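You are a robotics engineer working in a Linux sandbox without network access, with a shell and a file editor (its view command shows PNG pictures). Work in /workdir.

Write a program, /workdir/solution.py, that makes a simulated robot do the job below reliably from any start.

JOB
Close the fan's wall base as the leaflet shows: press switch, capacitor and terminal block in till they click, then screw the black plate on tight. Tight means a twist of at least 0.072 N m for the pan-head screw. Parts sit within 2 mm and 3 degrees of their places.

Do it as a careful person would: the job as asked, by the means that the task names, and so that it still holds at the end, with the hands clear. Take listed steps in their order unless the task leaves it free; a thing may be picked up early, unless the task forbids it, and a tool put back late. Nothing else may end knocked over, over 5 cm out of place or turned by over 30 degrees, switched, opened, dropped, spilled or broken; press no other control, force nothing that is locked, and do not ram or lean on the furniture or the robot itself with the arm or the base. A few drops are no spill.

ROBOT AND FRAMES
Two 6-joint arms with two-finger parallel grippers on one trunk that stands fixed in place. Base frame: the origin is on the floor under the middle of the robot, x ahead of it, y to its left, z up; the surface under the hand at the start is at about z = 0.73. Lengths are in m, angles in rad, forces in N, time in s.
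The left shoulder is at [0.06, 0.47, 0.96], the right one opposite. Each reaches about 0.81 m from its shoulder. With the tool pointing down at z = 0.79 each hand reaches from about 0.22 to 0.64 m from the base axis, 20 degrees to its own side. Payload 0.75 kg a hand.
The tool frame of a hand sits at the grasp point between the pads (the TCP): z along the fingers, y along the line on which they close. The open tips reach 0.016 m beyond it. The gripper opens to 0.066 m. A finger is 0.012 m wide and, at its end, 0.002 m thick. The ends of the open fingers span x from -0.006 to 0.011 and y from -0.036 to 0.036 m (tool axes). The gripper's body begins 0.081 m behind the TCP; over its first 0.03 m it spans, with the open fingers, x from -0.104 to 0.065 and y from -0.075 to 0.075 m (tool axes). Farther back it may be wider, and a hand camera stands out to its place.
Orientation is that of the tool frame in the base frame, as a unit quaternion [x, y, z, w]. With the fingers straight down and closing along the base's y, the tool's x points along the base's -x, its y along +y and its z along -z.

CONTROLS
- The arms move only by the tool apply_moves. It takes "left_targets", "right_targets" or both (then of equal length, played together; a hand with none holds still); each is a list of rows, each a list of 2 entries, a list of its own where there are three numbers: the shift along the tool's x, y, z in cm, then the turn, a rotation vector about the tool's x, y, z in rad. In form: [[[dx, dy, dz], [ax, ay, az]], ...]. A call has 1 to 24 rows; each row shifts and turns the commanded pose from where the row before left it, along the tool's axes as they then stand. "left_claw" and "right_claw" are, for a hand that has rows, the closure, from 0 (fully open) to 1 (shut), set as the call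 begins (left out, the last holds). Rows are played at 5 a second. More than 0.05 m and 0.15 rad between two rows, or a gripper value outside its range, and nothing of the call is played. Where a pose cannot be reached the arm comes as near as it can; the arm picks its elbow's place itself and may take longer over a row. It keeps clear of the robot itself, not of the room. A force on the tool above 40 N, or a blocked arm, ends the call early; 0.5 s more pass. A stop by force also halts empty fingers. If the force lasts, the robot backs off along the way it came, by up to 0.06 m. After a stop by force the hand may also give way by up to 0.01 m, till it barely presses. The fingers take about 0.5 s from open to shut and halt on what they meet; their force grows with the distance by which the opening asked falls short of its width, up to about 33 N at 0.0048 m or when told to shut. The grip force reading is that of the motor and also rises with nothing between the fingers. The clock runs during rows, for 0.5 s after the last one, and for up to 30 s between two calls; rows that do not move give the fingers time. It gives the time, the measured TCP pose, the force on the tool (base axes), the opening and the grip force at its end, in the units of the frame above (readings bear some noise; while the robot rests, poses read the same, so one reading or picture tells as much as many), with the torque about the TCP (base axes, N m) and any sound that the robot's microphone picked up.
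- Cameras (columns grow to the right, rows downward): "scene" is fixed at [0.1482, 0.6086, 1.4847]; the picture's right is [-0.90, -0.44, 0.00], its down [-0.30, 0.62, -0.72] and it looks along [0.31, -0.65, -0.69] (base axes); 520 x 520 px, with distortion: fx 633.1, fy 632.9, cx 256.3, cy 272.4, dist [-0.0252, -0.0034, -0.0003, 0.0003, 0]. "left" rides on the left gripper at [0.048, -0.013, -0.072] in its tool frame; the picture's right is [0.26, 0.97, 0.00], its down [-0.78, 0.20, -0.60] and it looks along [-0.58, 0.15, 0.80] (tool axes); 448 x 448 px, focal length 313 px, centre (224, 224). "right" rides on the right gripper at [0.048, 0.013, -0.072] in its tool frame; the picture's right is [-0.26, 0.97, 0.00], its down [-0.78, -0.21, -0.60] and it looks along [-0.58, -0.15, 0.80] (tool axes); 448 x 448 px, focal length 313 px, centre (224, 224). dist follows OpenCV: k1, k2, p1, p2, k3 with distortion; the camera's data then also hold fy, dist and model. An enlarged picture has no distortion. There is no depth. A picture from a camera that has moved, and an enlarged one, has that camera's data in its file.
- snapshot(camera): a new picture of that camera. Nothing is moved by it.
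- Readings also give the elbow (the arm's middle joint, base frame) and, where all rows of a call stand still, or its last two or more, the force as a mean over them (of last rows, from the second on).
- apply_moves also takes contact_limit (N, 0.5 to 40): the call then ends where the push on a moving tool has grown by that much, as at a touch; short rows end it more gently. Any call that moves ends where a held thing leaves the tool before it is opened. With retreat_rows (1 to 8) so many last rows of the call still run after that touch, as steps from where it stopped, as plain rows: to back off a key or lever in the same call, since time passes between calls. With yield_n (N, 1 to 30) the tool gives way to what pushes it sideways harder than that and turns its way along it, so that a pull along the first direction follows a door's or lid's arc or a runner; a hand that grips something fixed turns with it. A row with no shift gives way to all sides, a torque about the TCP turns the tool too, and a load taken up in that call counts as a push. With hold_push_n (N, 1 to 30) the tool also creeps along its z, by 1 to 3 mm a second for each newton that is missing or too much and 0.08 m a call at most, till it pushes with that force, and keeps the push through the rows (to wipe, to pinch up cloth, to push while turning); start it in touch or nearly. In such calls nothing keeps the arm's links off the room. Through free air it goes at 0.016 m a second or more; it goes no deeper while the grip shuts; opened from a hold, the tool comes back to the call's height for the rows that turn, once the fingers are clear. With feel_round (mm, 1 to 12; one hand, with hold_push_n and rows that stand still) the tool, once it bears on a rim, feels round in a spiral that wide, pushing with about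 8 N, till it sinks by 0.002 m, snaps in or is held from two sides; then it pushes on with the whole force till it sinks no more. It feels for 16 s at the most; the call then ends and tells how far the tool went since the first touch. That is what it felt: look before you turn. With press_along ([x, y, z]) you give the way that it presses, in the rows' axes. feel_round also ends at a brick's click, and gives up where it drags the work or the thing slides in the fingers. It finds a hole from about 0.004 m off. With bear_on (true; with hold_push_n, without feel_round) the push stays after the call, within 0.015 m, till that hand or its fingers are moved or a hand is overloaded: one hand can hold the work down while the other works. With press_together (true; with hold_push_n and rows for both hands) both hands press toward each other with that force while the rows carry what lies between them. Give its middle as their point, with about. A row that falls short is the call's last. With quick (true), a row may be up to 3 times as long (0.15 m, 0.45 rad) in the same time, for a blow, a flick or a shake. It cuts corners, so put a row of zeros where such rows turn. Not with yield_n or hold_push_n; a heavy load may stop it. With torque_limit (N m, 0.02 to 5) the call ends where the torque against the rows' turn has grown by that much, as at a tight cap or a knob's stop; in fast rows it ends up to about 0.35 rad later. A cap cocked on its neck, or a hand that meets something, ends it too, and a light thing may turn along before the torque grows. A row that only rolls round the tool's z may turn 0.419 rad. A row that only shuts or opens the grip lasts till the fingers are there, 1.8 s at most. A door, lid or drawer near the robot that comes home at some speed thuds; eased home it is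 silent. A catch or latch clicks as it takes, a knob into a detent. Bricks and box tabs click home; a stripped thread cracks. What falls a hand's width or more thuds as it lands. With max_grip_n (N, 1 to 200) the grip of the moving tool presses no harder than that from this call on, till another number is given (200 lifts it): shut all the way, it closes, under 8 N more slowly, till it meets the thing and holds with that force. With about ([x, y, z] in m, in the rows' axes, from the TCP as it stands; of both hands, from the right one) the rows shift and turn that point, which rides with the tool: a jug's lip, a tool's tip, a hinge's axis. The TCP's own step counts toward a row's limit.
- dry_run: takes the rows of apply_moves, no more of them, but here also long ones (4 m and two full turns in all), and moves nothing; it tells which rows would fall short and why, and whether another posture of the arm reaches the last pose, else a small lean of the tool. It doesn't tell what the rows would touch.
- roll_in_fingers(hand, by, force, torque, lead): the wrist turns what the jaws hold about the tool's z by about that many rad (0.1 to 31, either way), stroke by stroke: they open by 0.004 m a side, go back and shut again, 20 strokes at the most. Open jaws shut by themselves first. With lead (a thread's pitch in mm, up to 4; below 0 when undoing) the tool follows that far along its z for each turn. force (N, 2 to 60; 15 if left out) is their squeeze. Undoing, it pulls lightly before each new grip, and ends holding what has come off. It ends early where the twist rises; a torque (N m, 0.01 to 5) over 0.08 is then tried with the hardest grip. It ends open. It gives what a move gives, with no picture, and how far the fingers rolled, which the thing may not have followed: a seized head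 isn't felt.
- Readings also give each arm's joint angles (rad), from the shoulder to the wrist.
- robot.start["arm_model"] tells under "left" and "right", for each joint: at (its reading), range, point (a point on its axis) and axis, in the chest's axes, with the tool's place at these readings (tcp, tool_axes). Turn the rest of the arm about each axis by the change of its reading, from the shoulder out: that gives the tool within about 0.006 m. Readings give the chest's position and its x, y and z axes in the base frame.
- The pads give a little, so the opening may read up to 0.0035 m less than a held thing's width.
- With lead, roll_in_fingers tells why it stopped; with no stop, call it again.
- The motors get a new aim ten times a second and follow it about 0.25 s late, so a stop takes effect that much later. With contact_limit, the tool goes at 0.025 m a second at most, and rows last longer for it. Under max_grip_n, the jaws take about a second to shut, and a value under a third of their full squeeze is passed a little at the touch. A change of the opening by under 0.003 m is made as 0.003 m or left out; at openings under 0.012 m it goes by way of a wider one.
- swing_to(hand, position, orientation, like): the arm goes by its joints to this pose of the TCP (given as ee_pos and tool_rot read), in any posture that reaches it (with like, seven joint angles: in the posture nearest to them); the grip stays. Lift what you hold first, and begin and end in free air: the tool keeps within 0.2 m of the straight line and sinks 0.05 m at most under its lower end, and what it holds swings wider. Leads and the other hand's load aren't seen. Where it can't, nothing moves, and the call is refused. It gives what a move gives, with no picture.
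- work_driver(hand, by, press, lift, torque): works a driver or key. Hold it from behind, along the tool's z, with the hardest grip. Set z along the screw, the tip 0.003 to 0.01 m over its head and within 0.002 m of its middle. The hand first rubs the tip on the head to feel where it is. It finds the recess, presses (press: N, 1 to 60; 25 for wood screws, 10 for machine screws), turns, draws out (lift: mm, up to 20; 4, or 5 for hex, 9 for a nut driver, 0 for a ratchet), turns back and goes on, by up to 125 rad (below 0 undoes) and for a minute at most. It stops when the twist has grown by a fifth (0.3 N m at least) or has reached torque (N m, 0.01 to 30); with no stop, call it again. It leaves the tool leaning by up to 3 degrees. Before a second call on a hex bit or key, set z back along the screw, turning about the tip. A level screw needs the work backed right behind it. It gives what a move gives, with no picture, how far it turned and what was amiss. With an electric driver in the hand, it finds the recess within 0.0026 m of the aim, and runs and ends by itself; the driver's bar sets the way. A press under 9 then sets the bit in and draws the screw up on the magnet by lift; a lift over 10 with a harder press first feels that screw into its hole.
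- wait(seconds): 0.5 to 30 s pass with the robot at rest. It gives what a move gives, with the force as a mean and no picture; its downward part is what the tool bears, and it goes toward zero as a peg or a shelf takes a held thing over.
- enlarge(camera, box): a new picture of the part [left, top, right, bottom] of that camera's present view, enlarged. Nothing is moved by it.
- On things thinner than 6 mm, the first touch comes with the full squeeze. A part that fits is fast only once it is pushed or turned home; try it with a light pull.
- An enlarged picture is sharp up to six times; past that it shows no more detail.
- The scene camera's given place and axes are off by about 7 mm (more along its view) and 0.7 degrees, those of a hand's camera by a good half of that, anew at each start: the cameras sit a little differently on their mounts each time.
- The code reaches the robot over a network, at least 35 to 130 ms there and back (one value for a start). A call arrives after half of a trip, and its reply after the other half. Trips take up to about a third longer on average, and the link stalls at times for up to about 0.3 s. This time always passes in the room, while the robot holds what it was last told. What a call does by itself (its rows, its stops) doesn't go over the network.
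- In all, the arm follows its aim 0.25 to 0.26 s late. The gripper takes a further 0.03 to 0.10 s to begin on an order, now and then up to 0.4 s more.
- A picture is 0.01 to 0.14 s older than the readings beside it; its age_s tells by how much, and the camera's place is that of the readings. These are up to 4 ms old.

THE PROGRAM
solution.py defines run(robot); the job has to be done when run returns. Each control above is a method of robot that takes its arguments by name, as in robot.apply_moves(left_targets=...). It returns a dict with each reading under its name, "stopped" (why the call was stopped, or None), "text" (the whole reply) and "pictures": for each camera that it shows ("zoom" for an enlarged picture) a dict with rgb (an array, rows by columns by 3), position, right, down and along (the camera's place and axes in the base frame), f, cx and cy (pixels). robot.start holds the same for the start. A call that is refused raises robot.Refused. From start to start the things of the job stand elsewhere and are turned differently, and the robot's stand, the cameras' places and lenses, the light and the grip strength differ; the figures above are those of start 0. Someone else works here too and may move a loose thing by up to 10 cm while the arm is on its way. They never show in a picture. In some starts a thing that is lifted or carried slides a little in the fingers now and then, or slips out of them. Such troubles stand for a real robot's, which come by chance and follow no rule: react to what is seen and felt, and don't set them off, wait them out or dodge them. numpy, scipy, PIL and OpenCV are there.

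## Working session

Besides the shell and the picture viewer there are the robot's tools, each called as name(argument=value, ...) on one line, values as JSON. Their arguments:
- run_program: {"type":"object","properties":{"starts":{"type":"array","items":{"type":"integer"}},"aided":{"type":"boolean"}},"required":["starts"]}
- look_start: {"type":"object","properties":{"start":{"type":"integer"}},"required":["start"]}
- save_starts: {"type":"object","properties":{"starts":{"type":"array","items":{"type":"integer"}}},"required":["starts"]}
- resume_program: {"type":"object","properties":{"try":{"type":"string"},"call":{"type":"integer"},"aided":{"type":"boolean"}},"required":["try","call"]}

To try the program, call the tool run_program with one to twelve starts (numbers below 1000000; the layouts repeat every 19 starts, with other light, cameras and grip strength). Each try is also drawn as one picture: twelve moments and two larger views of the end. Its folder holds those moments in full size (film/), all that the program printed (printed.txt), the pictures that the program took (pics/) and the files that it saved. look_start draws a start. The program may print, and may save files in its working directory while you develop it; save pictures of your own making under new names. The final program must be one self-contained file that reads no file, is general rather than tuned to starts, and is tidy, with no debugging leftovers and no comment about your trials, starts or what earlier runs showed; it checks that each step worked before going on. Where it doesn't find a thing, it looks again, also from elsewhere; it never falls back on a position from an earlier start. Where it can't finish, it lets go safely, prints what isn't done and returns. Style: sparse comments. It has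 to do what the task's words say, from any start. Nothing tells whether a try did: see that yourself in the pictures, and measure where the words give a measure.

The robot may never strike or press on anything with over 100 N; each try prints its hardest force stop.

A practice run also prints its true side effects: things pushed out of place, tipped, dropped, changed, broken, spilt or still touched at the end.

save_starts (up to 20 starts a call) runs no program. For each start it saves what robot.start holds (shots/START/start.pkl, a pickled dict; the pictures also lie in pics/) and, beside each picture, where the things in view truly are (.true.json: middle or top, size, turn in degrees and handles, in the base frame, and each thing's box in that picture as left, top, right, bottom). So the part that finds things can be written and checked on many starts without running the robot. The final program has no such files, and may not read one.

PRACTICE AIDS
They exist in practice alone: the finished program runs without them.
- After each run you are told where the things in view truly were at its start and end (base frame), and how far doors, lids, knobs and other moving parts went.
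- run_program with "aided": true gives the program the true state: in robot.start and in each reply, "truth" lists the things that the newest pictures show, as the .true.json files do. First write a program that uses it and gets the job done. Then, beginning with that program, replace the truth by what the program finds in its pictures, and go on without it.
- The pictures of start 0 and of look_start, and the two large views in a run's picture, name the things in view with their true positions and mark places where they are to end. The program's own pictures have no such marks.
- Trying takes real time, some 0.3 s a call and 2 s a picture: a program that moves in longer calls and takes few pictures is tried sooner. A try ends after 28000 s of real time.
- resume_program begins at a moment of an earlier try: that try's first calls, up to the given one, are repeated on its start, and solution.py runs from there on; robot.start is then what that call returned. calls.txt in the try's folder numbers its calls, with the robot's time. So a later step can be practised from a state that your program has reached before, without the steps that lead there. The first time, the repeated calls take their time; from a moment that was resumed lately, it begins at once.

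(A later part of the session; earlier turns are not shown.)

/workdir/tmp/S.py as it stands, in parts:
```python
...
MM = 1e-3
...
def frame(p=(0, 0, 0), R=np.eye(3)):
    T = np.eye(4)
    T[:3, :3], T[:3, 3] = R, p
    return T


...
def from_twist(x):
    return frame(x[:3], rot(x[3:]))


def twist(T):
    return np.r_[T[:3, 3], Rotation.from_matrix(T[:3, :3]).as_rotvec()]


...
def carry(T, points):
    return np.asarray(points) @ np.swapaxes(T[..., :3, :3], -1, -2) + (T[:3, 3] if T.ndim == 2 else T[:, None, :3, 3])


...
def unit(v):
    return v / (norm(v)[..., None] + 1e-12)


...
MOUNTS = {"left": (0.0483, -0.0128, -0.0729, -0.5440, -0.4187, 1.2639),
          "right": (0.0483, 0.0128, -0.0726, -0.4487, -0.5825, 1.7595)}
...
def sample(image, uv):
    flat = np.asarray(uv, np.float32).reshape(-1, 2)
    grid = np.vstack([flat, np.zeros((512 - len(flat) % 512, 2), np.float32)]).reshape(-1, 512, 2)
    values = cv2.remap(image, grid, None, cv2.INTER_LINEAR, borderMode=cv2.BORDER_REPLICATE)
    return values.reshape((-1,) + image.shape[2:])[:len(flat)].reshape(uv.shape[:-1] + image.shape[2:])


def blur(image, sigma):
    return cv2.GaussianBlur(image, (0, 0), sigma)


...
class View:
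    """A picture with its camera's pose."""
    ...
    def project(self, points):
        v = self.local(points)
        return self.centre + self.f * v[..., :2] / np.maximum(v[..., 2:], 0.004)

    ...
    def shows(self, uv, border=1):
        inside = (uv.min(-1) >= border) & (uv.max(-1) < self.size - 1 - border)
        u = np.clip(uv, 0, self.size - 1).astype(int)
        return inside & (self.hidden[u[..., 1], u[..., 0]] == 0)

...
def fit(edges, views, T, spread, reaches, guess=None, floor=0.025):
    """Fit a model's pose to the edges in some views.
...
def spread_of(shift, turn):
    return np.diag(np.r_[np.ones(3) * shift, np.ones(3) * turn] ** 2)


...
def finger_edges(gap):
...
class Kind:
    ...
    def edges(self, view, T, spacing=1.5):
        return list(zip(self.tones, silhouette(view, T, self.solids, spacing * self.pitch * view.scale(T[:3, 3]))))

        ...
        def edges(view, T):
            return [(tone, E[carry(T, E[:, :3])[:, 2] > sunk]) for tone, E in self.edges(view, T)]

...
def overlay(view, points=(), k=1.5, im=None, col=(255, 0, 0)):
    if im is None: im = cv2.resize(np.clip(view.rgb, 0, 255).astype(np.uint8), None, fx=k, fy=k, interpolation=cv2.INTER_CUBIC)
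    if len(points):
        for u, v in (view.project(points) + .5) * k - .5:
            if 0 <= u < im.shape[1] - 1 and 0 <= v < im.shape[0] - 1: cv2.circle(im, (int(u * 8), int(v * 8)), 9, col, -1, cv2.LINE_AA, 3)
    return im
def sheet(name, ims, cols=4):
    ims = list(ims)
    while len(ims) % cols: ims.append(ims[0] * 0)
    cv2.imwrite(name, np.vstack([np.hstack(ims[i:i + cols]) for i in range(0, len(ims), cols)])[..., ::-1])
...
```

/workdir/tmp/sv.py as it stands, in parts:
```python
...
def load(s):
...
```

```bash
cd /workdir; head -18 runs/053_start17/out.txt | cut -c1-150; for r in runs/05[23]_start*; do echo $r $(grep -a "^lens" $r/out.txt | tr -s ' ' | tr '\n' ' '); done | cut -c1-220; ls runs/057_start17/pics | head -40 | tr '\n' ' '
```

```text
lens right [ 0.01 -4.32 -1.84 -3.43 -4.52 -0.99] 0.878
register right 0 unsure 148.1 share 0.93 odd 1.0
white [0.98 1.   1.03] [143.02 145.99 150.32]
register right 0 unsure 3.3 share 0.95 odd 2.1
register right 0 unsure 5.8 share 0.99 odd 2.2
register right 0 unsure 1.4 share 0.95 odd 1.1
register right 0 unsure 1.0 share 0.99 odd 1.2
register right 0 unsure 0.9 share 0.96 odd 1.1
lens left [-1.02  0.07 -1.99  2.32 -5.47 -0.87] 0.523
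lens left [-2.98  2.05  2.51  4.95 -2.65  0.33] 0.478
lens left [ 2.55 -2.95 -9.3   1.09 -7.56  8.99] 0.67
register left 0 unsure 42.6 share 0.99 odd 1.0
white [1.04 1.   0.95] [110.57 106.55 101.38]
register left 0 unsure 1.4 share 0.99 odd 2.1
register left 0 unsure 3.6 share 0.28 odd 4.3
register left 0 unsure 2.2 share 0.24 odd 3.9
register left 0 unsure 1.8 share 0.97 odd 3.8
register left 0 unsure 1.1 share 0.99 odd 3.0
runs/052_start0 lens right [ 0.13 0.21 0.66 -1.63 -2.83 11.72] 0.788 lens left [ 1.55 0.93 -6.08 4.14 2.21 7.39] 1.0
runs/052_start1 lens right [ 4.12 -2.76 -2.2 -4.19 0.12 3.26] 0.922 lens left [ 5.39 1.33 -3.45 4.54 7.22 4.04] 0.984
runs/052_start2 lens right [ 1.99 0.71 -5.19 -9.92 -4.39 -3.22] 1.0 lens left [-2.85 0.98 7.22 -2.95 -3.92 1.18] 1.0
runs/052_start3 lens right [-1.77 -0.58 6.15 -4.08 1.32 -1.39] 0.848 lens left [-3.07 -1.01 -6.45 -2.26 -3.38 8.15] 0.942
runs/052_start4 lens right [ 0.69 3.1 -1.79 -0.84 6.65 -3.56] 0.792 lens left [ 1.49 -0.34 5.59 6.45 -0.69 6.02] 0.993
runs/052_start5 lens right [-0.85 -1.21 5.88 -4.09 -2.61 2.67] 0.891 lens left [ 1.13 -2.65 3.51 3.94 8.72 6.79] 0.947
runs/052_start6 lens right [ 2.61 1.61 -3.89 -0.39 3.12 4.82] 0.73 lens left [-3.63 3.49 4.52 -5.06 1.86 8.25] 0.986
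runs/052_start7 lens right [ 0.1 2.34 0.81 1.25 1.76 -1.82] 0.76 lens left [ 2.95 -0.32 -1.69 3.48 4.14 0.7 ] 0.992
runs/052_start8 lens right [ 2.51 1.55 -5.15 2.29 -0.46 4.98] 0.723 lens left [-1.48 -2.25 1.97 -0.95 3.24 1.48] 1.0
runs/052_start9 lens right [ 0.23 0.08 -2.62 -3.66 -2.63 -4.48] 0.825 lens left [-0.95 0.51 0.98 3.56 0.88 0.76] 1.0
runs/053_start10 lens right [-2.31 -1.66 -1.13 1.07 3.11 -6.04] 0.909 lens left [-1.42 0.62 6.08 0.98 9.12 3.31] 0.993
runs/053_start11 lens right [-5.69 -3.27 1.64 -2.71 -4.95 -5.65] 0.92 lens left [ 2.18 0.82 -3.55 1.5 8.64 1.36] 1.0
runs/053_start12 lens right [ 3.73 3.07 -1.22 -3.8 2.03 -3.91] 0.903 lens left [ 0.17 -2.27 0.95 4.38 -1.98 0.67] 0.992
runs/053_start13 lens right [ 4.16 -1.49 0.6 -5.14 3.66 1.15] 0.802 lens left [ 1.13 0.59 2.33 1.29 1.19 11.21] 1.0
runs/053_start14 lens right [-1.72 -3.32 0.76 -0.15 -2.14 1.46] 0.933 lens left [-0.4 2.71 -4.76 4.42 -4.51 0.72] 1.0
runs/053_start15 lens right [ 0.74 0.22 0.68 0.64 -1.29 -0.65] 0.885 lens left [-0.36 4.16 -2.68 -2.12 2.02 8.13] 1.0
runs/053_start16 lens right [ 2.4 -5.79 6.46 -3.09 3.1 -0.37] 0.912 lens left [-0.97 -1.4 -0.03 4.98 -8.89 8.07] 0.985
runs/053_start17 lens right [ 0.01 -4.32 -1.84 -3.43 -4.52 -0.99] 0.878 lens left [-1.02 0.07 -1.99 2.32 -5.47 -0.87] 0.523 lens left [-2.98 2.05 2.51 4.95 -2.65 0.33] 0.478 lens left [ 2.55 -2.95 -9.3 1.09 -7.56 8.99] 0
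runs/053_start18 lens right [ 3.69 1.29 -4.92 1.5 -3.56 3.57] 0.798 lens left [ 1.32 -1.55 -2.86 9.39 2.31 6.64] 1.0
000_left.json 000_left.png 000_right.json 000_right.png 000_scene.json 000_scene.png 006_right.json 006_right.png 007_zoom.json 007_zoom.png 009_right.json 009_right.png 010_zoom.json 010_zoom.png 019_right.json 019_right.png 020_zoom.json 020_zoom.png 023_right.json 023_right.png 024_zoom.json 024_zoom.png 027_right.json 027_right.png 028_zoom.json 028_zoom.png 031_right.json 031_right.png 032_zoom.json 032_zoom.png 039_left.json 039_left.png 040_zoom.json 040_zoom.png 042_left.json 042_left.png 043_zoom.json 043_zoom.png 049_left.json 049_left.png 
```

```bash
cd /workdir/tmp; cat > t65.py <<'E'
from S import *
import json,glob
from PIL import Image
def mf(view, edges, R=16):
    tone = blur(view.tone("dark"), 1.5)
    along = unit(view.project(edges[::2, :3] + 1e-4 * edges[::2, 3:]) - view.project(edges[::2, :3]))
    normal = 2 * np.c_[along[:, 1], -along[:, 0]]
    steps = np.arange(-R, R+.1, 1.0) * MM
    shifts = np.array(list(itertools.product(steps, repeat=3)))
    sc=[]
    for ch in np.array_split(shifts,8):
        uv = view.project(edges[::2, :3] + ch[:, None])
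        rise = np.clip(sample(tone, uv + normal) - sample(tone, uv - normal), -0.3, 0.3)
        sc.append((rise * view.shows(uv)).sum(1))
    sc=np.concatenate(sc)
    return frame(shifts[sc.argmax()]), sc.max()
ims=[]
for p in sorted(glob.glob('../runs/057_start17/pics/*_left.png'))[:7]:
    d=json.load(open(p[:-3]+'json')); pic=dict(rgb=np.array(Image.open(p))[...,:3],f=d.get('f',313),cx=d.get('cx',224),cy=d.get('cy',224))
    view=View(pic,from_twist(np.array(MOUNTS['left']))); edges=finger_edges(.0661)
    g,sc=mf(view,edges)
    T,_,share=fit(lambda *_: [("dark", edges)], [view], np.eye(4), spread_of(3 * MM, 0.007), np.array([2, 1.5, 1, 0.6, 0.4, 0.3]) * MM, g)
    print(p[-13:],pic['f'],g[:3,3]*1000,sc,twist(T)*1000,share)
    ims.append(overlay(view,carry(T,edges[:,:3]),k=1))
sheet('out.png',ims,4)
E
python t65.py
```

```text
/000_left.png 312.8 [  3.  -4. -12.] 15.238363 [  3.47  -4.33 -12.17   3.8   -4.24   0.58] 1.0
/039_left.png 312.8 [  3.  -4. -12.] 13.699897 [  3.46  -4.33 -12.13   3.94  -3.66   0.49] 0.9519230769230769
/042_left.png 312.8 [  4.  -4. -12.] 13.924871 [  3.45  -4.32 -12.09   3.75  -4.5    0.6 ] 0.9807692307692307
/049_left.png 312.8 [  3.  -4. -12.] 15.256063 [  3.45  -4.32 -12.1    3.72  -4.08   0.74] 1.0
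/053_left.png 312.8 [  4.  -4. -13.] 13.452211 [  3.47  -4.3  -12.15   4.2   -3.88   1.11] 0.9519230769230769
/057_left.png 312.8 [  3.  -4. -12.] 13.658682 [  3.46  -4.33 -12.12   3.72  -4.11   0.45] 0.9519230769230769
/062_left.png 312.8 [  4.  -4. -13.] 14.236534 [  3.46  -4.31 -12.12   3.48  -4.44   0.71] 0.9711538461538461
```

View /workdir/tmp/out.png

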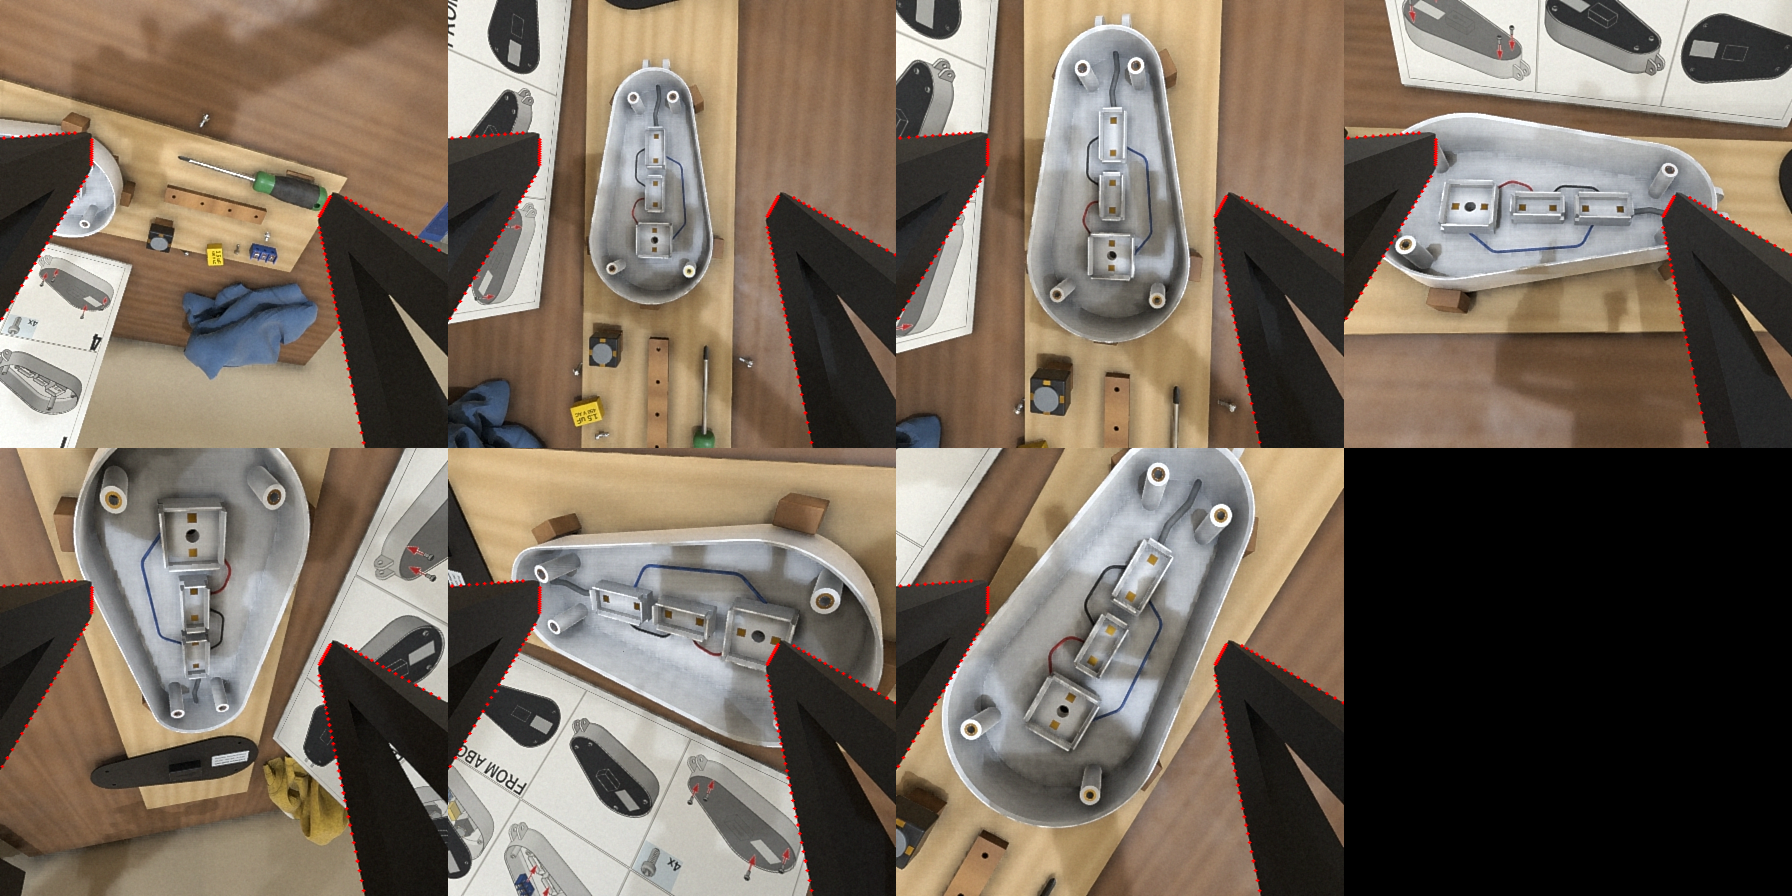

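```bash
cd /workdir && wc -l lib/*.py && cat ed.py && cat lib/a_geom.py lib/b_arm.py
```

```text
   122 lib/a_geom.py
   154 lib/b_arm.py
   302 lib/c_vision.py
    67 lib/d_things.py
   169 lib/d_types.py
    76 lib/e_world.py
   388 lib/f_rig.py
   200 lib/g_bench.py
   221 lib/h_hand.py
   198 lib/i_plate.py
   232 lib/i_screws.py
   247 lib/j_job.py
    78 lib/z_dev.py
  2454 total
def sub(p,*pairs):
    p='/workdir/lib/'+p if '/' not in p else p; s=open(p).read()
    for a,b in zip(pairs[::2],pairs[1::2]):
        assert s.count(a)==1,(p,a,s.count(a)); s=s.replace(a,b)
    open(p,'w').write(s)
def redef(p,name,text):
    """replace a def/class (by its header start) with text"""
    p='/workdir/lib/'+p if '/' not in p else p; L=open(p).read().split('\n'); i=[k for k,l in enumerate(L) if l.lstrip().startswith(name)]; assert len(i)==1,(name,i); i=i[0]
    ind=len(L[i])-len(L[i].lstrip()); j=i+1
    while j<len(L) and (not L[j].strip() or len(L[j])-len(L[j].lstrip())>ind): j+=1
    while not L[j-1].strip(): j-=1
    if not text.strip():
        while j<len(L) and not L[j].strip(): j+=1
        L[i:j]=[]
    else: L[i:j]=text.strip('\n').split('\n')
    open(p,'w').write('\n'.join(L).rstrip('\n')+'\n')
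"""Closes the fan's wall base: three parts pressed in, the plate laid on and screwed tight."""
import itertools
import re

import cv2
import numpy as np
from scipy.linalg import block_diag
from scipy.spatial.transform import Rotation

MM = 1e-3
DEG = np.pi / 180
X, Y, Z = np.eye(3)
TABLE = 0.73


class Trouble(Exception):
    """A step that did not work."""


class OutOfReach(Trouble):
    """An arm cannot get to a place."""


# Geometry

def rot(v):
    return cv2.Rodrigues(np.asarray(v, float))[0]


def frame(p=(0, 0, 0), R=np.eye(3)):
    T = np.eye(4)
    T[:3, :3], T[:3, 3] = R, p
    return T


def flat_frame(x, y, yaw=0.0, z=TABLE):
    return frame((x, y, z), rot(Z * yaw))


def from_twist(x):
    return frame(x[:3], rot(x[3:]))


def twist(T):
    return np.r_[T[:3, 3], Rotation.from_matrix(T[:3, :3]).as_rotvec()]


def inv(T):
    return np.linalg.inv(T)


def carry(T, points):
    return np.asarray(points) @ np.swapaxes(T[..., :3, :3], -1, -2) + (T[:3, 3] if T.ndim == 2 else T[:, None, :3, 3])


def moved(T, by):
    T = T.copy()
    T[..., :3, 3] += by
    return T


def blend(A, B, share):
    return A @ from_twist(twist(inv(A) @ B) * share)


def yaw_of(T):
    return np.arctan2(T[1, 0], T[0, 0])


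def norm(v):
    return np.linalg.norm(v, axis=-1)


def unit(v):
    return v / (norm(v)[..., None] + 1e-12)


def angle(a, b):
    return np.arccos(np.clip((unit(a) * unit(b)).sum(-1), -1, 1))


def wrap(a):
    return (a + np.pi) % (2 * np.pi) - np.pi


def heading(a):
    return np.array([np.cos(a), np.sin(a), 0.0])


def box(xs, ys, zs):
    """Corners of a box given in mm."""
    return np.array(list(itertools.product(xs, ys, zs))) * MM


def drum(radius, zs, x=0, y=0, n=24):
    """Corners of an upright cylinder given in mm."""
    a = np.arange(n) * 2 * np.pi / n
    return np.vstack([np.c_[x + radius * np.cos(a), y + radius * np.sin(a), np.full(n, z)] for z in zs]) * MM


def line(a, b, n):
    """Points and tangents along a straight edge given in mm."""
    a, b = np.array(a) * MM, np.array(b) * MM
    return np.c_[a + (b - a) * ((np.arange(n) + 0.5) / n)[:, None], np.tile(unit(b - a), (n, 1))]


def arc(centre, radius, n, start=0.0, end=2 * np.pi):
    a = start + (end - start) * (np.arange(n) + 0.5) / n
    return np.c_[(centre + radius * np.c_[np.cos(a), np.sin(a), 0 * a]) * MM, -np.sin(a), np.cos(a), 0 * a]


def outline(corners, n):
    return np.vstack([line(a, b, n) for a, b in zip(corners, np.roll(corners, -1, 0))])


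def oblong(x, y, z, half_x, half_y, n):
    return outline([(x + a * half_x, y + b * half_y, z) for a, b in ((1, -1), (1, 1), (-1, 1), (-1, -1))], n)


def reverse(edges):
    return edges * [1, 1, 1, -1, -1, -1]

# The arms

LOW = np.array([-3.054, -1.815, 0.42, -3.054, 0.25, -3.054])
HIGH = np.array([3.054, 1.2217, 3.1067, 3.054, 2.199, 3.054])
STIFFNESS = np.array([200, 360, 330, 105, 100, 25.0])
SAG = np.array([0, 2.8, 3.0, 9.5, 9.8, 18]) * 1e-3
STICTION = np.array([5.3, 7, 9, 2.5, 2.2, 4.5]) * 1e-3
CREEP = np.array([0.04, 0.025, 0.06, 0.1, 0.06, 0.025])
UPPER_ARM, FOREARM, HAND = np.array([0.05955, 0, 0.3]), 0.3, 0.1997
MOUNTS = {"left": (0.0483, -0.0128, -0.0729, -0.5440, -0.4187, 1.2639),
          "right": (0.0483, 0.0128, -0.0726, -0.4487, -0.5825, 1.7595)}
WIDEST = 0.066
LIMB_POINTS = 9
TIP = np.array([3.7, 0, 15.4]) * MM
DOWN = np.diag([-1.0, 1, -1])


def leaning(toward, lean, roll=0.0):
    """Tool axes: pointing down, leaning toward a heading, rolled about the fingers."""
    return rot(Z * toward) @ rot(-Y * lean) @ DOWN @ rot(Z * roll)


class Arm:
    """Kinematics and servo model of one arm. Its joint vectors are the motors' readings."""

    def __init__(self, side, start):
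        self.side = side
        self.sign = -1.0 if side == "left" else 1.0
        self.shoulder = np.array(start["chest position"]) + (0.06, -0.47 * self.sign, 0)
        self.mount = from_twist(np.array(MOUNTS[side]))
        self.errors = np.r_[np.zeros(13), 0.2 * self.sign, 0, -3.3 * self.sign, -0.8, 0, 0] * 1e-3
        self.white, self.f = np.ones(3, np.float32), start["pictures"][side]["f"]
        self.drift, self.lead = np.zeros(6), np.zeros(6)
        self.held, self.squeezing, self.lens_found = None, False, False
        self.q = self.reading(start)
        self.command = self.q.copy()
        self.read(start)

    def chain(self, q):
        """Joint axes, points on them and the tool's pose."""
        R, p = np.eye(3), self.shoulder
        axes, points = [], []
        links = (0 * Z, UPPER_ARM, FOREARM * Z, 0 * Z, 0 * Z, HAND * Z)
        for a, axis, link in zip(q, (self.sign * Z, Y, Y, self.sign * Z, Y, self.sign * Z), links):
            axes.append(R @ axis)
            points.append(p)
            R = R @ rot(axis * a)
            p = p + R @ link
        return np.array(axes), np.array(points), frame(p, R)

    def jacobian(self, q, point=(0, 0, 0)):
        axes, points, T = self.chain(q)
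        return np.c_[np.cross(axes, carry(T, point) - points), axes].T

    def weight(self, q):
        """Gravity's torque on each joint."""
        axes, p, T = self.chain(q)
        mass = np.array([0, 0.79, 0.32, 0.41, 0.115, 0.6])
        centres = np.array([p[0], p[1] + 0.68 * (p[2] - p[1]), p[2] + 0.35 * (p[3] - p[2]), p[2] + 0.84 * (p[3] - p[2]),
                            p[3] + 0.047 * T[:3, 2], carry(T, (-0.022, 0, -0.09))])
        moment = np.cumsum((mass[:, None] * centres)[::-1], 0)[::-1] - np.cumsum(mass[::-1])[::-1, None] * p
        return -9.81 * (moment[:, 1] * axes[:, 0] - moment[:, 0] * axes[:, 1])

    def solve(self, T):
        """True joint angles for one or many poses, NaN beyond reach."""
        R = T[..., :3, :3]
        w = T[..., :3, 3] - HAND * R[..., 2] - self.shoulder - self.errors[18] * Z
        a, b, crank = norm(UPPER_ARM), FOREARM, np.arctan2(UPPER_ARM[0], UPPER_ARM[2])
        cosine = ((w ** 2).sum(-1) - a * a - b * b) / (2 * a * b)
        bend = np.arccos(np.where(abs(cosine) <= 1, cosine, np.nan))
        pan = np.arctan2(w[..., 1], w[..., 0])
        rise = np.arctan2(norm(w[..., :2]), w[..., 2]) - np.arctan2(b * np.sin(bend), a + b * np.cos(bend))
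        pitch = rise + bend
        along = np.stack([np.cos(pan) * np.sin(pitch), np.sin(pan) * np.sin(pitch), np.cos(pitch)], -1)
        across = np.stack([-np.sin(pan), np.cos(pan), 0 * pan], -1)
        M = np.stack([np.cross(across, along), across, along], -2) @ R
        return np.stack([self.sign * pan, rise - crank, bend + crank, self.sign * np.arctan2(M[..., 1, 2], M[..., 0, 2]),
                         np.arccos(np.clip(M[..., 2, 2], -1, 1)), self.sign * np.arctan2(M[..., 2, 1], -M[..., 2, 0])], -1)

    def slack(self, T):
        """How far the poses lie from the nearest joint limit; negative beyond reach."""
        q = self.solve(T) - self.errors[:6]
        return np.nan_to_num(np.minimum(q - LOW, HIGH - q).min(-1), nan=-1.0)

    def joints(self, T):
        if self.slack(T) < 0:
            raise Trouble(f"a place is beyond the {self.side} arm's reach")
        q = self.solve(T)
        return q - self.errors[:6] - self.errors[6:12] * self.weight(q - self.errors[:6])

    def pose(self, q=None, errors=None):
        """Where the tool truly is at these readings."""
        q = self.q if q is None else q
        e = self.errors if errors is None else errors
        return moved(self.chain(q + e[:6] + e[6:12] * self.weight(q))[2], e[18] * Z)

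    def limbs(self, q):
        """Points along the middle of the forearm and the wrist."""
        _, p, T = self.chain(q + self.errors[:6])
        return np.vstack([np.linspace(p[2], p[3], LIMB_POINTS - 2), p[3] + np.outer([0.04, 0.08], T[:3, 2])])

    def lens(self, errors=None):
        return moved(from_twist((self.errors if errors is None else errors)[12:18]) @ moved(self.mount, -TIP), TIP)

    def reading(self, reply):
        """The coarse joint readings, sharpened with the tool's reading."""
        q = np.delete(reply[self.side + "_joint angles"], 2)
        T = self.chain(q)[2]
        turn = (Rotation.from_quat(reply[self.side + "_tool_rot"]) * Rotation.from_matrix(T[:3, :3].T)).as_rotvec()
        weights = np.repeat([8, 0.5], 3)
        miss = np.r_[reply[self.side + "_ee_pos"] - T[:3, 3], turn] * weights
        J = self.jacobian(q) * weights[:, None]
        return q + np.linalg.solve(J.T @ J + np.eye(6), J.T @ miss)

    def read(self, reply):
        q = self.reading(reply)
        self.q, self.lead = q, np.clip(self.lead + self.q - q, -self.band(q), self.band(q))
        self.gap = reply[self.side + "_finger_gap"]

    def band(self, q):
        """How far a command leads each joint before friction lets it move."""
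        return STICTION + np.array([0, 0.9e-3, 0, 0, 0, 0]) * abs(self.weight(q))

    def aim(self, q, way=0):
        """The command under which the joints come to rest at q, each arriving the given way."""
        return q - SAG * self.weight(q) + way * self.band(q) + self.drift

    def bearing(self, q, force, point):
        """The command under which a point of the tool, held up at q, bears on with about a force."""
        give = self.jacobian(q, point)[:3].T @ force / STIFFNESS
        return self.aim(q, np.sign(give) * np.minimum(abs(give) / 0.002, 1)) + give

    def rows_to(self, command):
        """How many rows it takes to get to a command."""
        if np.array_equal(command[:5], self.command[:5]):
            return 1 + int(abs(command[5] - self.command[5]) / 0.4)
        step = twist(inv(self.chain(self.command)[2]) @ self.chain(command)[2])
        return 1 + int(max(norm(step[:3]) / 0.04, norm(step[3:]) / 0.12))

    def shift_for(self, step, point):
        """The plain shift of the command that carries a point of the tool by a small step."""
        slope, J, band = np.linalg.inv(self.jacobian(self.command))[:, :3], self.jacobian(self.q, point), self.band(self.q)
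        best = step
        for pitch in (1.2, 0.4, 0.12):
            shifts = best + pitch * MM * np.array(list(itertools.product(range(-7, 8), repeat=3)))
            lead = self.lead + shifts @ slope.T
            going = (lead - (1 - CREEP) * np.clip(lead, -band, band)) @ J.T
            cost = norm(going[:, :3] - step) + 0.012 * norm(going[:, 3:]) + 0.03 * norm(shifts - step)
            best = shifts[cost.argmin()]
        return best

    def learn(self, share):
        """After a free move: note how far the command has drifted from the servo model."""
        self.drift = np.clip(self.drift + share * (self.command - self.lead - self.aim(self.q)), -0.04, 0.04)
```

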